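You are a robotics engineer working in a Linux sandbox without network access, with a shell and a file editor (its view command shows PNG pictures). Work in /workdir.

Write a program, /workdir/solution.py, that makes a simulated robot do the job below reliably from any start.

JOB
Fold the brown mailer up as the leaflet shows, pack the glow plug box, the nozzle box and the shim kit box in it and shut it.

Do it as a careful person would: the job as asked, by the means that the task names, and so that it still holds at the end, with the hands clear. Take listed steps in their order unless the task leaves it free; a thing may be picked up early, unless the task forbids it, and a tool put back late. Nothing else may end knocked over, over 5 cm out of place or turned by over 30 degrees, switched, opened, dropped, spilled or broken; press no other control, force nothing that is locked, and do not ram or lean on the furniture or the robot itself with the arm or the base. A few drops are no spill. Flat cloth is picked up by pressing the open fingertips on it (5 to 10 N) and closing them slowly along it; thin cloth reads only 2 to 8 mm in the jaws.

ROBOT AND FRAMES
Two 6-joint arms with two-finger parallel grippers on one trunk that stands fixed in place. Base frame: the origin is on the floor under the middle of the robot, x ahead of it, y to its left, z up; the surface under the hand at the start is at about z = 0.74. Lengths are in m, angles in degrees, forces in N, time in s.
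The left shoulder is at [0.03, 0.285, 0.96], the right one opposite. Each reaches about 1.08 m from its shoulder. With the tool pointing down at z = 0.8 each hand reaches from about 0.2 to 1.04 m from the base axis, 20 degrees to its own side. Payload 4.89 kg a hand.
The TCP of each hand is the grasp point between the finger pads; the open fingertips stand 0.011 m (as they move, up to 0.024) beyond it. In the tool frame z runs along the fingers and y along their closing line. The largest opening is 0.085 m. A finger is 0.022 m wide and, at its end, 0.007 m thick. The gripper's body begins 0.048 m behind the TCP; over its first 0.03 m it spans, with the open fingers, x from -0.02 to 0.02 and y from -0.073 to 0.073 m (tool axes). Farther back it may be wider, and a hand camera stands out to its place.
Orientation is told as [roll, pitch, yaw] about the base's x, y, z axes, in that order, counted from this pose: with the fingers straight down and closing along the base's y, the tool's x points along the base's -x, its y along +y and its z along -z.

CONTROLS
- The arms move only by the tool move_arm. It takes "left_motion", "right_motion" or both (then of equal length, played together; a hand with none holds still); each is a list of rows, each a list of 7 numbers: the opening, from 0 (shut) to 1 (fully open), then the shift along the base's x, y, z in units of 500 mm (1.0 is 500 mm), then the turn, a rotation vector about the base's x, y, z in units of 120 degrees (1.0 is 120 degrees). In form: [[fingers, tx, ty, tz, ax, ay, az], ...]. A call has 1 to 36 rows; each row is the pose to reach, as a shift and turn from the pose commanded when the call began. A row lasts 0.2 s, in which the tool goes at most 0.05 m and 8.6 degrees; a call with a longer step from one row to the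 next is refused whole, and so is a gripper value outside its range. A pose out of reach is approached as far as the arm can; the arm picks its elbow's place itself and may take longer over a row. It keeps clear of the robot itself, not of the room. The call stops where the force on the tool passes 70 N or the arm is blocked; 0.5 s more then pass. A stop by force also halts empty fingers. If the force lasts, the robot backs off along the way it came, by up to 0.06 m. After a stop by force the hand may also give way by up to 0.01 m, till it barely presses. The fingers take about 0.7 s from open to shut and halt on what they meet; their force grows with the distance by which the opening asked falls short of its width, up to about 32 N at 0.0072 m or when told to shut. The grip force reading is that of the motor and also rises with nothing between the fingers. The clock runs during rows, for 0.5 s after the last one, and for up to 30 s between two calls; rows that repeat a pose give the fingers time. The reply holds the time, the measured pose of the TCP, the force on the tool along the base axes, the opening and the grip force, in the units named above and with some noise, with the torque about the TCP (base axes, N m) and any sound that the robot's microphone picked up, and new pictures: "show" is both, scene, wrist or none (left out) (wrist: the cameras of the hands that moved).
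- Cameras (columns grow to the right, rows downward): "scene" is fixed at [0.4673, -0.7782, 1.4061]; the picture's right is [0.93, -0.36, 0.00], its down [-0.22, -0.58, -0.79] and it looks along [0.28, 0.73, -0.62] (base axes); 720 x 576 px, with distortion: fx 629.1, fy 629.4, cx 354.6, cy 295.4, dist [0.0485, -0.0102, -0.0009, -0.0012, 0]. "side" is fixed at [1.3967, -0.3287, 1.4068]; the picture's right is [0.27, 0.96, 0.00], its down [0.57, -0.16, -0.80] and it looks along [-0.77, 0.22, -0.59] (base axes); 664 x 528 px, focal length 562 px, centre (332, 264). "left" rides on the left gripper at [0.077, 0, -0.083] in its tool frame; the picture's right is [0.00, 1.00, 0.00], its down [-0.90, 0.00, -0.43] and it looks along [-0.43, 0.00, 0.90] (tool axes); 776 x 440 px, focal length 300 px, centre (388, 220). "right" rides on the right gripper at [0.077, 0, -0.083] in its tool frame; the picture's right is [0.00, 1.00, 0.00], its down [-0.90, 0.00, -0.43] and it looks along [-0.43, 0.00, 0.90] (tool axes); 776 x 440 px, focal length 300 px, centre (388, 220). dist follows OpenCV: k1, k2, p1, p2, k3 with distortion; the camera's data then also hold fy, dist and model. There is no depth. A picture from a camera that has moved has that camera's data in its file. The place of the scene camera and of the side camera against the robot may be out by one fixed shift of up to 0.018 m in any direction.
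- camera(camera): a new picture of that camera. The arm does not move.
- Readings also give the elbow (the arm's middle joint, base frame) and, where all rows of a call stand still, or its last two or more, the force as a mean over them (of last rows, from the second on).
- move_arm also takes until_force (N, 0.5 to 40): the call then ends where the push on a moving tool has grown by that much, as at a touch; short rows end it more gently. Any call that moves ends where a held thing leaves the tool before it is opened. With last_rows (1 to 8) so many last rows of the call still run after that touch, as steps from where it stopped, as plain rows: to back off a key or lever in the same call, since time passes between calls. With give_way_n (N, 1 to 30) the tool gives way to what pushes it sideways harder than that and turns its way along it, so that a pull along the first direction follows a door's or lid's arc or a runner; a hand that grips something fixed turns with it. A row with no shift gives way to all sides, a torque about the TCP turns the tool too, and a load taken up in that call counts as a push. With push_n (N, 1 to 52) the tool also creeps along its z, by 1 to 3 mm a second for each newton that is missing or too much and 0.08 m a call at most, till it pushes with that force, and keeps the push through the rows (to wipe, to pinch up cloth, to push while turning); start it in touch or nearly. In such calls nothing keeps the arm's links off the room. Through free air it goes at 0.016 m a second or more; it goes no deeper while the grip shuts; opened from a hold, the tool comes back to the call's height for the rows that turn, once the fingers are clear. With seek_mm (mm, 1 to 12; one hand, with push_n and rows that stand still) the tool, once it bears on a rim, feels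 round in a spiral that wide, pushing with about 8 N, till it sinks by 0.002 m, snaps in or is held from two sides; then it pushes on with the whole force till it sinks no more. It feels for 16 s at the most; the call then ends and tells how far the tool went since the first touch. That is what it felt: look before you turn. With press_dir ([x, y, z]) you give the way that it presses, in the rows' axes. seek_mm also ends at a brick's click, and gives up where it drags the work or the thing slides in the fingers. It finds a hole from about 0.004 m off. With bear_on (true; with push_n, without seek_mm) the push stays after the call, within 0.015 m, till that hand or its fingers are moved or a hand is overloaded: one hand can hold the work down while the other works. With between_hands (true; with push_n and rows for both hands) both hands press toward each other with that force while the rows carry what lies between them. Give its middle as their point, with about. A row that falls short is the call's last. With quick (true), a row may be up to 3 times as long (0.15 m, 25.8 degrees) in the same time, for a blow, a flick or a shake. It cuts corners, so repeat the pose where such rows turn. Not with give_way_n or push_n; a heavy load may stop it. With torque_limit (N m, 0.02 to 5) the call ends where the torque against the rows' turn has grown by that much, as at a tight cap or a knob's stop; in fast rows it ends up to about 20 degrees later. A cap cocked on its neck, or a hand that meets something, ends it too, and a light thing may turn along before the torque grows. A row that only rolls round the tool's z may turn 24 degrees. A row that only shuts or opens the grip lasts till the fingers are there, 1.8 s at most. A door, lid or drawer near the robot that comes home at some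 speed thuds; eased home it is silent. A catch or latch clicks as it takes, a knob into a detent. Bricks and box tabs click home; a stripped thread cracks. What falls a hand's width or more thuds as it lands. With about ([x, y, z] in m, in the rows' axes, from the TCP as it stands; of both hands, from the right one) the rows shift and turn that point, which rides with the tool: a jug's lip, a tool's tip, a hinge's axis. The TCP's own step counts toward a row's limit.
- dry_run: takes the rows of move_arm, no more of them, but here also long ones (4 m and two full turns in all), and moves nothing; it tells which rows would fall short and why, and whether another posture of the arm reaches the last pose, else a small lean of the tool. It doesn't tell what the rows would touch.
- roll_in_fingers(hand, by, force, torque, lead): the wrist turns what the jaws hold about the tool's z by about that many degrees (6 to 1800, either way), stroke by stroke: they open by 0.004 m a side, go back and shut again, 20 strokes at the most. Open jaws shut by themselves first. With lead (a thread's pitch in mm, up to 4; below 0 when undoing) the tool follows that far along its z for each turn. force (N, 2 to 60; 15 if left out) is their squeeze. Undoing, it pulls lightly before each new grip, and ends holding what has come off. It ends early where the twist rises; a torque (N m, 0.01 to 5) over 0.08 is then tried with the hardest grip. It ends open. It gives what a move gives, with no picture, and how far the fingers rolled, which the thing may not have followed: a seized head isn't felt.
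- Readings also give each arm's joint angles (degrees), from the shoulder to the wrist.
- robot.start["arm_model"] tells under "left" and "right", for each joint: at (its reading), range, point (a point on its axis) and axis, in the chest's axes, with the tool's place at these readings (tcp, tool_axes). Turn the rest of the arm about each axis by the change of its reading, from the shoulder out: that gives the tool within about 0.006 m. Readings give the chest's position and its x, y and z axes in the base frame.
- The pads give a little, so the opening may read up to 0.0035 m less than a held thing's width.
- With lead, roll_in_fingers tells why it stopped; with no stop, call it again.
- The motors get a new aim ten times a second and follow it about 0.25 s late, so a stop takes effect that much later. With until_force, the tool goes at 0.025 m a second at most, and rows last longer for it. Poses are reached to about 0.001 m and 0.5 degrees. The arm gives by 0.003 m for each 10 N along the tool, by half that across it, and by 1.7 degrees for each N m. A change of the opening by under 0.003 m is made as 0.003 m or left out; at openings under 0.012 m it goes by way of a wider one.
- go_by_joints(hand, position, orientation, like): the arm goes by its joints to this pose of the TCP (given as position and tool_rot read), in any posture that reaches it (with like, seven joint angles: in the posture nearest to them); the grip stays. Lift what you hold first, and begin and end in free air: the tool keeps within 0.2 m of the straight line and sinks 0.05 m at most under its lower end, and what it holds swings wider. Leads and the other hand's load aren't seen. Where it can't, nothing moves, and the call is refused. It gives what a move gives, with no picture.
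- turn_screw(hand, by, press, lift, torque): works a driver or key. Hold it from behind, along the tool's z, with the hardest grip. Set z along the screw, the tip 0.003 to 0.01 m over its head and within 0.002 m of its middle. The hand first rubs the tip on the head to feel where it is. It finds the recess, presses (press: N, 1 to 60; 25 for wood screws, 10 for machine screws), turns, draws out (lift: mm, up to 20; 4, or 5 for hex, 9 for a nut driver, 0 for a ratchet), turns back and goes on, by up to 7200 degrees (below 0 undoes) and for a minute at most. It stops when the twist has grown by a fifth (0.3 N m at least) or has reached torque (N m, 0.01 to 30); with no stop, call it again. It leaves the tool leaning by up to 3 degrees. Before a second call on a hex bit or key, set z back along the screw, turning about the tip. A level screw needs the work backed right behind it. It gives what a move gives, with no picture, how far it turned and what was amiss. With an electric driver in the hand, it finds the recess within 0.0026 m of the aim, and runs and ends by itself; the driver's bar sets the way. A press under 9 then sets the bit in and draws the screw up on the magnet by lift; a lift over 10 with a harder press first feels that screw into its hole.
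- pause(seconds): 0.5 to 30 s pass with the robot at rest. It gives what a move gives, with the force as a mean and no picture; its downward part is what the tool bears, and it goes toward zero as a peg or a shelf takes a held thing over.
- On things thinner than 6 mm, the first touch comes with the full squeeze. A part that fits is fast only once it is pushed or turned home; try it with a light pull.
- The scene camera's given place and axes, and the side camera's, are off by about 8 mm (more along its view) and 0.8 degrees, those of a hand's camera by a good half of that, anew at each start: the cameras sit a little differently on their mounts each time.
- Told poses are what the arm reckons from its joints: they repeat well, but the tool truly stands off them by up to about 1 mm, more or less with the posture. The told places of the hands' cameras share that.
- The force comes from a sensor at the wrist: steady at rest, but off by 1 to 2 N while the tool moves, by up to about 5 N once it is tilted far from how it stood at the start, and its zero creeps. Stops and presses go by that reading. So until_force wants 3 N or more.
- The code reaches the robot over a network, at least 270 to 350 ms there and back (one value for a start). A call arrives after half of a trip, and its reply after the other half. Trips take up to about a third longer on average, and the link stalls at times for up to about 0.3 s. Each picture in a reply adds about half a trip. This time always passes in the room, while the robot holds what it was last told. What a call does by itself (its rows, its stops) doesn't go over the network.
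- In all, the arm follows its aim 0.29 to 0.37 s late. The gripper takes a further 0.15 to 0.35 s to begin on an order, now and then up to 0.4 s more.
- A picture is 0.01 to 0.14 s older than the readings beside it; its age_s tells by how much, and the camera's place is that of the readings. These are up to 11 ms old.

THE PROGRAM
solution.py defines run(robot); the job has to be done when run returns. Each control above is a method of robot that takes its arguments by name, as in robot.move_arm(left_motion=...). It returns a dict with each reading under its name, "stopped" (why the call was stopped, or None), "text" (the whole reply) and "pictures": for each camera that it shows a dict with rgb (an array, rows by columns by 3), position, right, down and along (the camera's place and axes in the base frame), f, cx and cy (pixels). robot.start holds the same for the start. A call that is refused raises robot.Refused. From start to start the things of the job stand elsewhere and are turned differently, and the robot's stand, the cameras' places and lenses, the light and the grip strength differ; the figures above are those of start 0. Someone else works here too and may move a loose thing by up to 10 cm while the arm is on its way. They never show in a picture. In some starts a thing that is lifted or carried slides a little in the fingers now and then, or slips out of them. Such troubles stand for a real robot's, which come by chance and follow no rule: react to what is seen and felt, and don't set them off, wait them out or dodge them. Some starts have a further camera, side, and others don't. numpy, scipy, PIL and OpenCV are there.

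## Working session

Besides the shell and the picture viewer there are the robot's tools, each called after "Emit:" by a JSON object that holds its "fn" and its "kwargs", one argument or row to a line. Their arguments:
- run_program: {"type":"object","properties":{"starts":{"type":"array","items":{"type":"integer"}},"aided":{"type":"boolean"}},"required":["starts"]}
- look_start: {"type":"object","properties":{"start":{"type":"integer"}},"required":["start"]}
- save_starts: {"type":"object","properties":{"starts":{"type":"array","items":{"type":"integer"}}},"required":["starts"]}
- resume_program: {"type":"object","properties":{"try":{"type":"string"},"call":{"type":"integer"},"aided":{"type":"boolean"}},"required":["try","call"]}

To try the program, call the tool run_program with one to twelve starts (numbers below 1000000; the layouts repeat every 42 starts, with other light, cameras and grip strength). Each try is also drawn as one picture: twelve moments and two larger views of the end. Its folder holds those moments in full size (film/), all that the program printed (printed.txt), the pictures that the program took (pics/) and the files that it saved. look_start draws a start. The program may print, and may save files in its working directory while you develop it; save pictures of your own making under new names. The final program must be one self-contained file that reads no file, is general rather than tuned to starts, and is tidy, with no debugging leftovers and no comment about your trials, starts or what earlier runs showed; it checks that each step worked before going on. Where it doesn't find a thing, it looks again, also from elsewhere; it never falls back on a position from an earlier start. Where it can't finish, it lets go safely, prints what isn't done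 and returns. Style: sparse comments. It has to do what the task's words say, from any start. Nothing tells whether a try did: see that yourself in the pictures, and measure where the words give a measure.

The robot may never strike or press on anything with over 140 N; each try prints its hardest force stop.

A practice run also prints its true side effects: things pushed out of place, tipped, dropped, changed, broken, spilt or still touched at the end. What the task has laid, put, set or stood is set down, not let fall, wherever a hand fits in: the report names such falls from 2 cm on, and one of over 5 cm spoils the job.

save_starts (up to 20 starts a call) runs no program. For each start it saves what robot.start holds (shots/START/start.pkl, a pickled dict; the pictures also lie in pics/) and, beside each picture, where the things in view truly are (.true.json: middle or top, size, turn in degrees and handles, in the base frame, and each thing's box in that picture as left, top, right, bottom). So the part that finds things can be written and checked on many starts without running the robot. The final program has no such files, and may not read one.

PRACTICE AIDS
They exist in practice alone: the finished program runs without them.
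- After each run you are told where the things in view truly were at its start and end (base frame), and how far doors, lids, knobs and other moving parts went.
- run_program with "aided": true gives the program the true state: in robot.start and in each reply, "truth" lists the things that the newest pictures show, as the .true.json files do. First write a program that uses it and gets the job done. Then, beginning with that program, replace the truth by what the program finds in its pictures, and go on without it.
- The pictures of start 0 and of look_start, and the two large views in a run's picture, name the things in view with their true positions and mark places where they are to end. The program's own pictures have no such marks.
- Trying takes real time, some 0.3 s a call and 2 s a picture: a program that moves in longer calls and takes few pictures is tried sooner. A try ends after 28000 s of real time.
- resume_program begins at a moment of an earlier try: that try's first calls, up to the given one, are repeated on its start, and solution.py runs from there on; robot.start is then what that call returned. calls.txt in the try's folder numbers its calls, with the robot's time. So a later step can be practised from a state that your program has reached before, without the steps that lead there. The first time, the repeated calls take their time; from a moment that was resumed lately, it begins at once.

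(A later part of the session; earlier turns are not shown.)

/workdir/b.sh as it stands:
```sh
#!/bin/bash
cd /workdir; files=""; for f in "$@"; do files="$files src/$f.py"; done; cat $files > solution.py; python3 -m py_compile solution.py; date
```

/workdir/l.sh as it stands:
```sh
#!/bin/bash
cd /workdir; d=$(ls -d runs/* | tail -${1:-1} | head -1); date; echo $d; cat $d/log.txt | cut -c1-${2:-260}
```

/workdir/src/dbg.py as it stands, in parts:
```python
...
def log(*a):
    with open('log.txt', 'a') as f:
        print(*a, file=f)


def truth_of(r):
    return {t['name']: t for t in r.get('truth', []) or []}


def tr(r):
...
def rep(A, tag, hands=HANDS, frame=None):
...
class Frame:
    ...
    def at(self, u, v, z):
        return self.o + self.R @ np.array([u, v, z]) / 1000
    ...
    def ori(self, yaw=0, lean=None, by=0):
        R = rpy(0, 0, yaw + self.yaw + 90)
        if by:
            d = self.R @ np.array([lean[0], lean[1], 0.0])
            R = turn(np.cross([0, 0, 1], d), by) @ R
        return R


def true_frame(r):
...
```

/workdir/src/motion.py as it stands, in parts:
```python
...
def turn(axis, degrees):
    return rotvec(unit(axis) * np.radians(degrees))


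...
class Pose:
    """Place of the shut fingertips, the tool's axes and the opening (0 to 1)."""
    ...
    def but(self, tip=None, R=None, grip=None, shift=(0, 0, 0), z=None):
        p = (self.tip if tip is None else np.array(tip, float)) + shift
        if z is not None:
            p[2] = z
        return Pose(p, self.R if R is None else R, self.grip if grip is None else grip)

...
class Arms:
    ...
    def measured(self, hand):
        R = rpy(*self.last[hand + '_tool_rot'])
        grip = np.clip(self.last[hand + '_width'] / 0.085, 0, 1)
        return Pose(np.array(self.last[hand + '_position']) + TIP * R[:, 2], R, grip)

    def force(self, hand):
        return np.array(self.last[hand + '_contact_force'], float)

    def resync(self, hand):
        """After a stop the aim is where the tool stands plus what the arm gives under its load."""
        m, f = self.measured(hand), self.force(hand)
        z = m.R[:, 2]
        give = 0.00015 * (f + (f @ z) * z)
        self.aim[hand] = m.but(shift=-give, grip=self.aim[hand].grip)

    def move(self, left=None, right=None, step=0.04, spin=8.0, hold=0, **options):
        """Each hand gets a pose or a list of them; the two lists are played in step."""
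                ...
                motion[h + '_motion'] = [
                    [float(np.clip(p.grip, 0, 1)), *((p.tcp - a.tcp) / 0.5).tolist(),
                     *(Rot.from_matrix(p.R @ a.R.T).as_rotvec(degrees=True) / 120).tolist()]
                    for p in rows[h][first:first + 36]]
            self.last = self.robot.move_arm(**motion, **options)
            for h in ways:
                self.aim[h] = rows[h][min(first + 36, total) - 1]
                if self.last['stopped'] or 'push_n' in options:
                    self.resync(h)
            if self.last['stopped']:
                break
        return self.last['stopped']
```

```bash
cd /workdir
cat > src/e4.py <<'EOF'


def run(robot):
    A = Arms(robot)
    M = true_frame(robot.start)
    H = Pose(M.at(-35, -38, 8), M.ori(0, (0, 1), 25), 0.8)
    L = Pose(M.at(50, -133 + 15, 6), M.ori(90, (0, -1), 10), 0.35)
    A.move(left=H.but(z=0.85), right=L.but(z=0.85))
    A.move(left=H, right=L)
    A.move(left=H.but(z=0.73), step=0.002, until_force=4)
    A.move(left=[A.aim['left']] * 8, push_n=35, bear_on=True, press_dir=[0, 0, -1])
    rep(A, 'bear', frame=M)
    d = (M.R @ [0, 1, 0]).tolist()
    A.move(right=L.but(z=0.735), step=0.001, until_force=3)
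    rep(A, 'table', frame=M)
    A.move(right=[A.aim['right']] * 6, push_n=7, press_dir=d)
    rep(A, 'push', frame=M)
    def about(P, deg):
        Q = turn(M.R @ [-1, 0, 0], deg); o = M.at(0, -56.5, 1.5)
        return Pose(o + Q @ (P.tip - o), Q @ P.R, P.grip)
    def arc(P, a0, a1):
        # translate only, contact following the edge
        e = lambda t: M.R @ np.array([0, -0.073 * np.cos(np.radians(t)), 0.073 * np.sin(np.radians(t))])
        return [P.but(shift=e(t) - e(a0)) for t in np.linspace(a0, a1, 4)[1:]]
    a0 = 0
    for a1 in (5, 10, 15, 20, 25, 30):
        t = np.radians(a1)
        A.move(right=arc(A.aim['right'], a0, a1), hold=2, push_n=6, press_dir=(M.R @ [0, np.cos(t), -np.sin(t)]).tolist())
        rep(A, 'up%d' % a1, ['right'], frame=M)
        a0 = a1
    A.last = robot.camera(camera='scene'); log(tr(A.last))
    A.move(right=A.aim['right'].but(shift=M.R @ [0, -0.02, -0.01]), show='scene')
    rep(A, 'rel', frame=M)
    A.move(right=[A.aim['right'].but(shift=M.R @ [0, -0.03, 0])])
    R = M.ori(0, (0, -1), 40)
    P = Pose(M.at(60, -160, 9), R)
    A.move(right=P.but(z=0.77)); A.move(right=P)
    A.move(right=P.but(tip=M.at(60, -120, 9)), step=0.006, hold=3, show='scene')
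    rep(A, 'under', ['right'], frame=M)
    if truth_of(A.last)['brown mailer front wall']['now'] < 5:
        return
    def push(deg, r=55):
        t = np.radians(deg)
        lean = np.interp(deg, [20, 90, 150], [40, 10, 10])
        R = M.ori(0, (0, -1), lean)
        c = M.at(60, -56.5 - r * np.cos(t) - 1.5 * np.sin(t), 1.5 + r * np.sin(t) - 1.5 * np.cos(t))
        return Pose(c + 0.011 * R[:, 0], R)
    last = 25
    for deg in (60, 90, 105, 120):
        A.move(right=[push(x) for x in np.arange(last, deg + 0.1, 5)], step=0.01, hold=4, show='scene')
        rep(A, 'push%d' % deg, ['right'], frame=M)
        last = max(deg - 50, 20)
        A.move(right=[push(x) for x in np.arange(deg, last - 0.1, -10)], step=0.02, hold=3, show='scene')
        rep(A, 'rel', ['right'], frame=M)
    for k in range(2):
        A.last = robot.pause(seconds=10)
        A.last = robot.camera(camera='scene')
        log(tr(A.last))
EOF
./b.sh motion dbg e4
```

```text
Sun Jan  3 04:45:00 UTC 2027
```

Emit:
{"fn": "run_program", "kwargs": {
  "starts": [2],
  "aided": true
}}

```text
start 2: the program ran to its end; ended at 37 s after 18 calls; force stops 0; side effects: pk mailer is still touched; pk mailer front is still touched; picture: runs/011_start2/film.png
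truly, at the start (base frame, m): brown mailer middle [0.675, -0.012, 0.741], turned -89.0 degrees; glow plug box middle [0.867, 0.306, 0.748], turned -140.0 degrees; brown mailer inside top [0.679, -0.012, 0.743], turned -89.0 degrees; nozzle box middle [0.775, -0.348, 0.748], turned -82.0 degrees; shim kit box middle [0.614, -0.314, 0.748], turned 80.0 degrees; brown mailer left front ear middle [0.581, 0.106, 0.741], turned to -0.0 degrees (shut 90.0, open 0.0); brown mailer left inner wall middle [0.67, 0.202, 0.741], turned to 0.0 degrees (shut 90.0, open 0.0); brown mailer left wall top middle [0.671, 0.163, 0.741], turned to 0.0 degrees (shut 90.0, open 0.0); brown mailer left outer wall middle [0.672, 0.123, 0.741], turned to -0.0 degrees (shut 90.0, open 0.0); brown mailer right inner wall middle [0.68, -0.226, 0.741], turned to 0.0 degrees (shut 90.0, open 0.0); brown mailer right wall top middle [0.679, -0.187, 0.741], turned to 0.0 degrees (shut 90.0, open 0.0); brown mailer front wall middle [0.582, -0.014, 0.741], turned to -0.0 degrees (shut 90.0, open 0.0); brown mailer right outer wall middle [0.678, -0.147, 0.741], turned to -0.0 degrees (shut 90.0, open 0.0); brown mailer left back ear middle [0.764, 0.11, 0.741], turned to 0.0 degrees (shut 90.0, open 0.0); brown mailer right front ear middle [0.586, -0.134, 0.741], turned to -0.0 degrees (shut 90.0, open 0.0); brown mailer right back ear middle [0.769, -0.13, 0.741], turned to 0.0 degrees (shut 90.0, open 0.0)
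truly, at the end (base frame, m): brown mailer middle [0.677, -0.012, 0.741], turned -88.0 degrees; glow plug box middle [0.867, 0.306, 0.748], turned -140.0 degrees; brown mailer inside top [0.681, -0.012, 0.743], turned -88.0 degrees; nozzle box middle [0.775, -0.348, 0.748], turned -82.0 degrees; shim kit box middle [0.614, -0.314, 0.748], turned 80.0 degrees; brown mailer front wall middle [0.584, -0.014, 0.741], turned to 0.0 degrees (shut 90.0, open 0.0); brown mailer right front ear middle [0.589, -0.134, 0.742], turned to 0.0 degrees (shut 90.0, open 0.0); brown mailer left outer wall middle [0.673, 0.123, 0.742], turned to 0.0 degrees (shut 90.0, open 0.0); brown mailer left front ear middle [0.582, 0.106, 0.742], turned to 0.0 degrees (shut 90.0, open 0.0); brown mailer back wall middle [0.77, -0.009, 0.742], turned to 0.0 degrees (shut 90.0, open 0.0); brown mailer left wall top middle [0.672, 0.163, 0.742], turned to -0.0 degrees (shut 90.0, open 0.0); brown mailer left back ear middle [0.765, 0.111, 0.742], turned to 0.0 degrees (shut 90.0, open 0.0); brown mailer right outer wall middle [0.681, -0.147, 0.742], turned to 0.0 degrees (shut 90.0, open 0.0); brown mailer right wall top middle [0.682, -0.187, 0.742], turned to 0.0 degrees (shut 90.0, open 0.0); brown mailer left inner wall middle [0.671, 0.202, 0.742], turned to -0.0 degrees (shut 90.0, open 0.0); brown mailer right back ear middle [0.772, -0.129, 0.742], turned to 0.0 degrees (shut 90.0, open 0.0)
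truly, parts that move: brown mailer left front ear turns from 90 (shut) to 0 (open) degrees: -0 at the start, -0 to -0 on the way, 0 at the end; brown mailer left inner wall turns from 90 (shut) to 0 (open) degrees: 0 at the start, 0 to 0 on the way, -0 at the end; brown mailer left wall top turns from 90 (shut) to 0 (open) degrees: 0 at the start, 0 to 0 on the way, -0 at the end; brown mailer left outer wall turns from 90 (shut) to 0 (open) degrees: -0 at the start, -0 to -0 on the way, 0 at the end; brown mailer right inner wall turns from 90 (shut) to 0 (open) degrees: 0 at the start, 0 to 0 on the way, 0 at the end; brown mailer right wall top turns from 90 (shut) to 0 (open) degrees: 0 at the start, 0 to 0 on the way, 0 at the end; brown mailer front wall turns from 90 (shut) to 0 (open) degrees: -0 at the start, -0 to 0.7 on the way, 0 at the end; brown mailer right outer wall turns from 90 (shut) to 0 (open) degrees: -0 at the start, -0 to -0 on the way, 0 at the end
```

```bash
cd /workdir; ./l.sh
```

```text
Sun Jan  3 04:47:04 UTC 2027
runs/011_start2
bear t=10 L[-33.9 -38.1  -1.3] F[ -1.8 -10.5  34.9] w70.7 R[  50.4 -118.9    6.7] F[-0.3 -0.3  0.3] w30.1
table t=12 L[-33.9 -38.1  -1.3] F[ -2.  -10.7  35. ] w70.7 R[  50.4 -118.7    3.1] F[-1.  -0.8  1.8] w30.4 STOP:row 6 (right hand): the force on the tool changed by as muc
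push t=14 L[-34.  -38.   -1.3] F[ -2.1 -10.1  34.6] w70.7 R[  50.5 -113.9    2.9] F[ 1.4 -4.5  2.3] w30.7
up5 t=16 R[  50.1 -109.6    9.3] F[-0.5 -0.2  0. ] w30.1
up10 t=18 R[  50.  -102.4   14.1] F[-0.5 -0.3 -0.4] w30.1
up15 t=20 R[ 50.1 -94.   18.4] F[-0.3 -0.3  0. ] w30.1
up20 t=22 R[ 50.  -85.3  22.6] F[ 0.1 -0.5 -0.1] w30.1
up25 t=23 R[ 50.7 -76.5  25.4] F[-0.4 -0.4 -0.1] w30.1
up30 t=25 R[ 50.8 -67.7  27. ] F[-0.2 -0.1 -0.1] w30.1
F=1 | M [0.677, -0.012, 0.741] -88 t0
rel t=28 L[-34.3 -36.6  -1.5] F[-1.  -6.9 33.5] w71.0 R[ 50.3 -87.2  16.7] F[-0.2  0.1  0.1] w30.1 || F=1 | M [0.677, -0.012, 0.741] -88 t0
under t=36 R[  59.4 -119.9    9.2] F[-1.3 -1.3  2. ] w0.0 ||  | M [0.677, -0.012, 0.741] -88 t0
```

```bash
cd /workdir; cat > src/e5.py <<'EOF'


def run(robot):
    A = Arms(robot)
    M = true_frame(robot.start)
    def probe(tag, P):
        A.move(right=P.but(shift=[0, 0, 0.008]))
        A.move(right=P.but(shift=[0, 0, -0.02]), step=0.002, until_force=3)
        A.move(right=[A.aim['right']] * 5, push_n=4, press_dir=[0, 0, -1])
        rep(A, tag, ['right'], M)
        A.move(right=A.aim['right'].but(shift=[0, 0, 0.015]))
    A.move(right=Pose(M.at(200, -130, 60), M.ori(0)))
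    for yaw, name in ((0, 'x'), (90, 'y')):
        for lean in (0, 10, 20, 35, 50):
            probe('%s%d' % (name, lean), Pose(M.at(200, -130, 11 * np.sin(np.radians(lean))), M.ori(yaw, (0, -1), lean)))
    A.move(right=Pose(M.at(0, 0, 40), M.ori(0)))
    probe('card', Pose(M.at(0, 0, 3), M.ori(0)))
    A.move(right=Pose(M.at(0, 40, 3), M.ori(0)))
    A.move(right=[A.aim['right']] * 6, push_n=20)
    rep(A, 'press', ['right'], M)
    A.move(right=A.aim['right'].but(shift=M.R @ [0, -0.02, 0]), step=0.002, push_n=20)
    rep(A, 'drag card', ['right'], M)
    A.move(right=A.aim['right'].but(shift=M.R @ [0, 0.02, 0]), step=0.002, push_n=20)
    rep(A, 'drag card', ['right'], M)
    A.move(right=[Pose(M.at(0, 0, 40), M.ori(0)), Pose(M.at(200, -130, 40), M.ori(0)), Pose(M.at(200, -130, 1), M.ori(0))])
    A.move(right=[A.aim['right']] * 6, push_n=10)
    A.move(right=A.aim['right'].but(shift=M.R @ [0, -0.02, 0]), step=0.002, push_n=10)
    rep(A, 'drag table', ['right'], M)
    A.move(right=A.aim['right'].but(shift=[0, 0, 0.04]))
    H = Pose(M.at(-35, 30, 2), M.ori(0, (0, 1), 25), 0.8)
    A.move(left=H.but(z=0.85)); A.move(left=H)
    A.move(left=[A.aim['left']] * 8, push_n=35, bear_on=True, press_dir=[0, 0, -1])
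    A.move(right=[Pose(M.at(-15, -100, 40), M.ori(0, (0, -1), 5)), Pose(M.at(-15, -100, 4), M.ori(0, (0, -1), 5))])
    A.move(right=[A.aim['right']] * 6, push_n=6, press_dir=[0, 0, -1])
    for s in (1, -1):
        A.move(right=A.aim['right'].but(shift=M.R @ [0, 0.015 * s, 0]), step=0.002, push_n=6, press_dir=[0, 0, -1])
        rep(A, 'finger on card', frame=M)
EOF
./b.sh motion dbg e5
```

```text
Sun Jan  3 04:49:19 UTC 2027
```

Emit:
{"fn": "run_program", "kwargs": {
  "starts": [2],
  "aided": true
}}

```text
start 2: the program ran to its end; ended at 115 s after 61 calls; force stops 1, the hardest at 70 N; side effects: pk mailer is still touched; pk mailer front is still touched; picture: runs/012_start2/film.png
truly, at the start (base frame, m): brown mailer middle [0.675, -0.012, 0.741], turned -89.0 degrees; glow plug box middle [0.867, 0.306, 0.748], turned -140.0 degrees; brown mailer inside top [0.679, -0.012, 0.743], turned -89.0 degrees; nozzle box middle [0.775, -0.348, 0.748], turned -82.0 degrees; shim kit box middle [0.614, -0.314, 0.748], turned 80.0 degrees; brown mailer left front ear middle [0.581, 0.106, 0.741], turned to -0.0 degrees (shut 90.0, open 0.0); brown mailer left inner wall middle [0.67, 0.202, 0.741], turned to 0.0 degrees (shut 90.0, open 0.0); brown mailer left wall top middle [0.671, 0.163, 0.741], turned to 0.0 degrees (shut 90.0, open 0.0); brown mailer left outer wall middle [0.672, 0.123, 0.741], turned to -0.0 degrees (shut 90.0, open 0.0); brown mailer right inner wall middle [0.68, -0.226, 0.741], turned to 0.0 degrees (shut 90.0, open 0.0); brown mailer right wall top middle [0.679, -0.187, 0.741], turned to 0.0 degrees (shut 90.0, open 0.0); brown mailer front wall middle [0.582, -0.014, 0.741], turned to -0.0 degrees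 (shut 90.0, open 0.0); brown mailer right outer wall middle [0.678, -0.147, 0.741], turned to -0.0 degrees (shut 90.0, open 0.0); brown mailer left back ear middle [0.764, 0.11, 0.741], turned to 0.0 degrees (shut 90.0, open 0.0); brown mailer right front ear middle [0.586, -0.134, 0.741], turned to -0.0 degrees (shut 90.0, open 0.0); brown mailer right back ear middle [0.769, -0.13, 0.741], turned to 0.0 degrees (shut 90.0, open 0.0)
truly, at the end (base frame, m): brown mailer middle [0.675, -0.011, 0.741], turned -89.0 degrees; glow plug box middle [0.867, 0.306, 0.748], turned -140.0 degrees; brown mailer inside top [0.679, -0.011, 0.743], turned -89.0 degrees; nozzle box middle [0.775, -0.348, 0.748], turned -82.0 degrees; shim kit box middle [0.614, -0.314, 0.748], turned 80.0 degrees; brown mailer front wall middle [0.582, -0.013, 0.741], turned to -0.0 degrees (shut 90.0, open 0.0); brown mailer back wall middle [0.768, -0.009, 0.741], turned to 0.0 degrees (shut 90.0, open 0.0); brown mailer left back ear middle [0.764, 0.111, 0.742], turned to 0.0 degrees (shut 90.0, open 0.0); brown mailer left front ear middle [0.581, 0.107, 0.742], turned to 0.0 degrees (shut 90.0, open 0.0); brown mailer left outer wall middle [0.672, 0.124, 0.741], turned to 0.0 degrees (shut 90.0, open 0.0); brown mailer right front ear middle [0.586, -0.134, 0.742], turned to 0.0 degrees (shut 90.0, open 0.0); brown mailer left wall top middle [0.671, 0.163, 0.742], turned to -0.0 degrees (shut 90.0, open 0.0); brown mailer lid middle [0.859, -0.007, 0.742], turned to -0.0 degrees (shut 90.0, open 0.0); brown mailer right back ear middle [0.769, -0.13, 0.742], turned to 0.0 degrees (shut 90.0, open 0.0); brown mailer left lid wing middle [0.856, 0.107, 0.742], turned to 0.0 degrees (shut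 90.0, open 0.0); brown mailer right outer wall middle [0.678, -0.146, 0.742], turned to 0.0 degrees (shut 90.0, open 0.0)
truly, parts that move: brown mailer left front ear turns from 90 (shut) to 0 (open) degrees: -0 at the start, -0 to -0 on the way, 0 at the end; brown mailer left inner wall turns from 90 (shut) to 0 (open) degrees: 0 at the start, 0 to 0 on the way, 0 at the end; brown mailer left wall top turns from 90 (shut) to 0 (open) degrees: 0 at the start, 0 to 0 on the way, -0 at the end; brown mailer left outer wall turns from 90 (shut) to 0 (open) degrees: -0 at the start, -0 to -0 on the way, 0 at the end; brown mailer right inner wall turns from 90 (shut) to 0 (open) degrees: 0 at the start, 0 to 0 on the way, -0 at the end; brown mailer right wall top turns from 90 (shut) to 0 (open) degrees: 0 at the start, 0 to 0 on the way, -0 at the end; brown mailer front wall turns from 90 (shut) to 0 (open) degrees: -0 at the start, -0 to -0 on the way, -0 at the end; brown mailer right outer wall turns from 90 (shut) to 0 (open) degrees: -0 at the start, -0 to -0 on the way, 0 at the end
```

```bash
cd /workdir; ./l.sh
```

```text
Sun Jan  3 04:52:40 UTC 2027
runs/012_start2
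x0 t=8 R[ 200.2 -129.8   -0.4] F[-0.4 -1.   2.7] w0.0
x10 t=14 R[ 199.7 -130.3    2. ] F[-0.5 -0.5  2.9] w0.0
x20 t=20 R[ 200.5 -130.     3.7] F[-0.3 -0.5  5.8] w0.0
x35 t=27 R[ 199.6 -130.6    6.2] F[-0.2 -0.3  6.2] w0.0
x50 t=33 R[ 200.7 -130.5    8.6] F[-0.6  0.   6.1] w0.0
y0 t=42 R[ 199.6 -130.2    0. ] F[ 0.1 -0.5  2.6] w0.0
y10 t=48 R[ 200.2 -130.3    0.4] F[ 0.1 -0.8  5.5] w0.0
y20 t=55 R[ 199.9 -130.3    1.4] F[-0.2  0.2  3.7] w0.0
y35 t=61 R[ 199.6 -130.3    2.3] F[-0.3 -0.1  3.1] w0.0
y50 t=68 R[ 199.7 -130.1    4.2] F[-1.   0.4  6.3] w0.0
card t=78 R[ 0.3 -0.1  2.7] F[ 0.3 -1.2  4.2] w0.0
press t=82 R[-0.2 39.7  2.5] F[ 2.5 -6.3 20.5] w0.0
drag card t=85 R[ 0.5 25.2  2.5] F[ 1.3  8.1 19.1] w0.0
drag card t=88 R[-0.6 38.5  2.3] F[ 0.3 -8.7 20.2] w0.0
drag table t=96 R[ 201.  -147.6    0.1] F[-0.3  5.3  8.8] w0.0 stops so far: 1, the hardest at 70 N
finger on card t=112 L[-34.7  29.6  -1.5] F[ -2.5 -10.5  33.7] w71.0 R[-15.4 -88.4   3.3] F[-0.1 -3.6  5.1] w0.0 stops so far: 1, the hardest at 70 N
finger on card t=115 L[-34.7  29.6  -1.5] F[ -2.5 -10.8  34. ] w71.0 R[ -15.1 -100.4    3.5] F[-0.6  4.2  6.2] w0.0 stops so far: 1, the hardest at 70 N
```

```bash
cd /workdir
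python3 - <<'EOF'
s=open('src/motion.py').read()
s=s.replace("""                    self.resync(h)
""","""                    self.resync(h)
                elif np.linalg.norm(self.force(h)) < 1.5 and np.linalg.norm(self.measured(h).tip - self.aim[h].tip) > 0.0013:
                    self.aim[h] = self.measured(h).but(grip=self.aim[h].grip)
""")
open('src/motion.py','w').write(s)
EOF
cat > src/e4.py <<'EOF'


def run(robot):
    A = Arms(robot)
    M = true_frame(robot.start)
    H = Pose(M.at(-35, -38, 6), M.ori(0, (0, 1), 25), 0.8)
    L = Pose(M.at(50, -144, 6), M.ori(0), 0)
    A.move(left=H.but(z=0.85), right=L.but(z=0.85))
    A.move(left=H.but(z=0.76), right=L.but(z=0.76))
    A.move(left=H.but(z=0.742), right=L.but(z=0.7415), step=0.007)
    A.move(left=[A.aim['left']] * 8, push_n=35, bear_on=True, press_dir=[-0.45, 0, -1])
    rep(A, 'bear', frame=M)
    A.move(right=[A.aim['right']] * 8, push_n=12, press_dir=(M.R @ [0, 1, -0.25]).tolist())
    rep(A, 'push', frame=M)
    def arc(P, a0, a1):
        e = lambda t: M.R @ np.array([0, -0.069 * np.cos(np.radians(t)), 0.069 * np.sin(np.radians(t))])
        return [P.but(shift=e(t) - e(a0)) for t in np.linspace(a0, a1, 4)[1:]]
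    a0 = 0
    for a1 in (3, 6, 10, 15, 20, 25, 30, 35, 40, 45):
        A.move(right=arc(A.aim['right'], a0, a1), hold=2)
        rep(A, 'up%d' % a1, frame=M)
        a0 = a1
        if np.linalg.norm(A.force('right')) < 1.2:
            break
    A.last = robot.camera(camera='scene'); log(tr(A.last))
    A.move(right=A.aim['right'].but(shift=M.R @ [0, -0.04, 0.005]), show='scene')
    rep(A, 'rel', frame=M)
    if truth_of(A.last)['brown mailer front wall']['now'] < 7:
        return
    R = M.ori(0, (0, -1), 40)
    P = Pose(M.at(60, -160, 9), R)
    A.move(right=P.but(z=0.77)); A.move(right=P, step=0.01)
    A.move(right=P.but(tip=M.at(60, -120, 9)), step=0.006, hold=3, show='scene')
    rep(A, 'under', ['right'], frame=M)
    def push(deg, r=55):
        t = np.radians(deg)
        lean = np.interp(deg, [20, 90, 150], [40, 10, 10])
        R = M.ori(0, (0, -1), lean)
        c = M.at(60, -56.5 - r * np.cos(t) - 1.5 * np.sin(t), 1.5 + r * np.sin(t) - 1.5 * np.cos(t))
        return Pose(c + 0.011 * R[:, 0], R)
    last = 25
    for deg in (60, 90, 105, 120):
        A.move(right=[push(x) for x in np.arange(last, deg + 0.1, 5)], step=0.01, hold=4, show='scene')
        rep(A, 'push%d' % deg, ['right'], frame=M)
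        last = max(deg - 50, 20)
        A.move(right=[push(x) for x in np.arange(deg, last - 0.1, -10)], step=0.02, hold=3, show='scene')
        rep(A, 'rel', ['right'], frame=M)
    for k in range(2):
        A.last = robot.pause(seconds=10)
        A.last = robot.camera(camera='scene')
        log(tr(A.last))
EOF
./b.sh motion dbg e4
```

```text
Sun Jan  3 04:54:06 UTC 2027
```

Emit:
{"fn": "run_program", "kwargs": {
  "starts": [2],
  "aided": true
}}

```text
start 2: the program ran to its end; ended at 91 s after 32 calls; force stops 0; side effects: pk mailer is still touched; pk mailer front is still touched; picture: runs/013_start2/film.png
truly, at the start (base frame, m): brown mailer middle [0.675, -0.012, 0.741], turned -89.0 degrees; glow plug box middle [0.867, 0.306, 0.748], turned -140.0 degrees; brown mailer inside top [0.679, -0.012, 0.743], turned -89.0 degrees; nozzle box middle [0.775, -0.348, 0.748], turned -82.0 degrees; shim kit box middle [0.614, -0.314, 0.748], turned 80.0 degrees; brown mailer left front ear middle [0.581, 0.106, 0.741], turned to -0.0 degrees (shut 90.0, open 0.0); brown mailer left inner wall middle [0.67, 0.202, 0.741], turned to 0.0 degrees (shut 90.0, open 0.0); brown mailer left wall top middle [0.671, 0.163, 0.741], turned to 0.0 degrees (shut 90.0, open 0.0); brown mailer left outer wall middle [0.672, 0.123, 0.741], turned to -0.0 degrees (shut 90.0, open 0.0); brown mailer right inner wall middle [0.68, -0.226, 0.741], turned to 0.0 degrees (shut 90.0, open 0.0); brown mailer right wall top middle [0.679, -0.187, 0.741], turned to 0.0 degrees (shut 90.0, open 0.0); brown mailer front wall middle [0.582, -0.014, 0.741], turned to -0.0 degrees (shut 90.0, open 0.0); brown mailer right outer wall middle [0.678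, -0.147, 0.741], turned to -0.0 degrees (shut 90.0, open 0.0); brown mailer left back ear middle [0.764, 0.11, 0.741], turned to 0.0 degrees (shut 90.0, open 0.0); brown mailer right front ear middle [0.586, -0.134, 0.741], turned to -0.0 degrees (shut 90.0, open 0.0); brown mailer right back ear middle [0.769, -0.13, 0.741], turned to 0.0 degrees (shut 90.0, open 0.0)
truly, at the end (base frame, m): brown mailer middle [0.675, -0.012, 0.741], turned -87.0 degrees; glow plug box middle [0.867, 0.306, 0.748], turned -140.0 degrees; brown mailer inside top [0.679, -0.011, 0.743], turned -87.0 degrees; nozzle box middle [0.775, -0.348, 0.748], turned -82.0 degrees; shim kit box middle [0.614, -0.314, 0.748], turned 80.0 degrees; brown mailer front wall middle [0.607, -0.015, 0.775], turned to 69.8 degrees (shut 90.0, open 0.0); brown mailer right front ear middle [0.612, -0.135, 0.774], turned to -0.0 degrees (shut 90.0, open 0.0); brown mailer left front ear middle [0.601, 0.105, 0.774], turned to -0.0 degrees (shut 90.0, open 0.0); brown mailer left outer wall middle [0.669, 0.123, 0.742], turned to 0.1 degrees (shut 90.0, open 0.0); brown mailer back wall middle [0.769, -0.007, 0.742], turned to 0.0 degrees (shut 90.0, open 0.0); brown mailer right outer wall middle [0.682, -0.147, 0.742], turned to 0.1 degrees (shut 90.0, open 0.0); brown mailer left wall top middle [0.667, 0.163, 0.742], turned to 0.0 degrees (shut 90.0, open 0.0); brown mailer left back ear middle [0.761, 0.113, 0.742], turned to 0.0 degrees (shut 90.0, open 0.0); brown mailer right wall top middle [0.684, -0.186, 0.742], turned to -0.0 degrees (shut 90.0, open 0.0); brown mailer left inner wall middle [0.665, 0.202, 0.742], turned to 0.0 degrees (shut 90.0, open 0.0); brown mailer right inner wall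 middle [0.685, -0.226, 0.742], turned to -0.0 degrees (shut 90.0, open 0.0)
truly, parts that move: brown mailer left front ear turns from 90 (shut) to 0 (open) degrees: -0 at the start, -0 to -0 on the way, -0 at the end; brown mailer left inner wall turns from 90 (shut) to 0 (open) degrees: 0 at the start, 0 to 0 on the way, 0 at the end; brown mailer left wall top turns from 90 (shut) to 0 (open) degrees: 0 at the start, 0 to 0 on the way, 0 at the end; brown mailer left outer wall turns from 90 (shut) to 0 (open) degrees: -0 at the start, -0 to 0.1 on the way, 0.1 at the end; brown mailer right inner wall turns from 90 (shut) to 0 (open) degrees: 0 at the start, 0 to 0 on the way, -0 at the end; brown mailer right wall top turns from 90 (shut) to 0 (open) degrees: 0 at the start, 0 to 0 on the way, -0 at the end; brown mailer front wall turns from 90 (shut) to 0 (open) degrees: -0 at the start, -0 to 113.6 on the way, 69.8 at the end; brown mailer right outer wall turns from 90 (shut) to 0 (open) degrees: -0 at the start, -0 to 0.1 on the way, 0.1 at the end
```

```bash
cd /workdir; ./l.sh
```

```text
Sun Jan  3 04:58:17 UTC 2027
runs/013_start2
bear t=9 L[-35.  -39.5  -2. ] F[-0.9  9.6 34.4] w71.7 R[  50.2 -144.4    2. ] F[0.1 0.1 0.2] w0.0
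push t=11 L[-35.1 -39.6  -2. ] F[-1.  10.1 34.2] w71.7 R[  50.  -140.9   -0.2] F[ 0.4 -9.9  3. ] w0.0
up3 t=13 L[-35.1 -39.6  -2. ] F[-1.1  9.9 33.9] w72.0 R[  50.  -140.8    1.7] F[-0.2 -8.6 -0.8] w0.0
up6 t=15 L[-35.1 -39.6  -2. ] F[-1.  10.1 34. ] w71.7 R[  49.9 -140.5    5. ] F[ -0.3 -11.1  -0.8] w0.0
up10 t=17 L[-35.1 -39.6  -2. ] F[-1.   9.6 33.8] w71.7 R[  50.1 -139.8   10.1] F[ -0.4 -10.8  -1.5] w0.0
up15 t=19 L[-35.1 -39.6  -2. ] F[-1.1 10.  34.1] w72.0 R[  50.2 -139.    15.3] F[ -0.5 -10.7  -1.6] w0.0
up20 t=21 L[-35.  -39.6  -2. ] F[-1.4 10.2 34. ] w71.7 R[  50.3 -137.2   21.7] F[ -0.2 -11.9  -0.8] w0.0
up25 t=23 L[-35.  -39.6  -2. ] F[-1.1 10.2 33.9] w72.0 R[  50.6 -134.9   27.9] F[  0.  -12.4   0.5] w0.0
up30 t=24 L[-35.1 -39.6  -2. ] F[-1.  10.1 34. ] w72.0 R[  50.6 -132.4   33.3] F[ -0.2 -12.4   1.5] w0.0
up35 t=26 L[-35.  -39.6  -2. ] F[-1.4 10.5 33.7] w72.0 R[  50.5 -128.9   39.4] F[  2.5 -14.1   3.7] w0.0
up40 t=28 L[-35.  -39.6  -2. ] F[-1.3 10.3 33.7] w72.0 R[  50.4 -125.3   44.7] F[  2.3 -13.9   5.5] w0.0
up45 t=30 L[-35.1 -39.7  -2. ] F[-1.2 10.5 33.6] w72.0 R[  50.4 -120.8   49.8] F[  1.8 -13.9   7.6] w0.0
F=43 | M [0.675, -0.012, 0.741] -88 t0
rel t=32 L[-35.  -39.6  -1.9] F[-1.4  7.7 33.4] w71.7 R[  50.8 -156.8   53.2] F[-0.3  0.4  0.1] w0.0 || F=18 | M [0.675, -0.012, 0.741] -88 t0
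under t=39 R[  59.3 -119.4    9.2] F[-0.9 -0.7  0.9] w0.0 || F=25 | M [0.675, -0.012, 0.741] -88 t0
push60 t=42 R[ 59.5 -95.4  43.8] F[-0.6 -2.3 -2.1] w0.0 || F=61 | M [0.675, -0.012, 0.741] -88 t0
rel t=45 R[  59.5 -116.9   12.4] F[-0.5  0.1  0.7] w0.0 || F=30 | M [0.675, -0.012, 0.741] -88 t0
push90 t=50 R[ 59.2 -69.3  55.4] F[-1.1 -3.8 -1.5] w0.0 || F=89 | M [0.675, -0.012, 0.741] -88 t0
rel t=52 R[  59.4 -108.4   30. ] F[-0.8  0.2  0.3] w0.0 || F=46 | M [0.675, -0.012, 0.741] -88 t0
push105 t=57 R[ 59.4 -55.3  53.4] F[-0.1 -3.5 -0.1] w0.0 || F=104 | M [0.675, -0.012, 0.741] -88 t0
rel t=60 R[ 60.  -98.7  41.9] F[-0.5 -0.3  0.6] w0.0 || F=58 | M [0.675, -0.012, 0.741] -88 t0
push120 t=65 R[ 59.2 -43.9  51.2] F[  1.3 -13.1   7.9] w0.0 || F=114 | M [0.676, -0.012, 0.741] -87 t0
rel t=68 R[ 59.2 -86.7  49.2] F[-0.2 -0.4  0.2] w0.0 || F=70 | M [0.676, -0.012, 0.741] -87 t0
F=70 | M [0.676, -0.012, 0.741] -87 t0
F=70 | M [0.675, -0.012, 0.741] -87 t0
```

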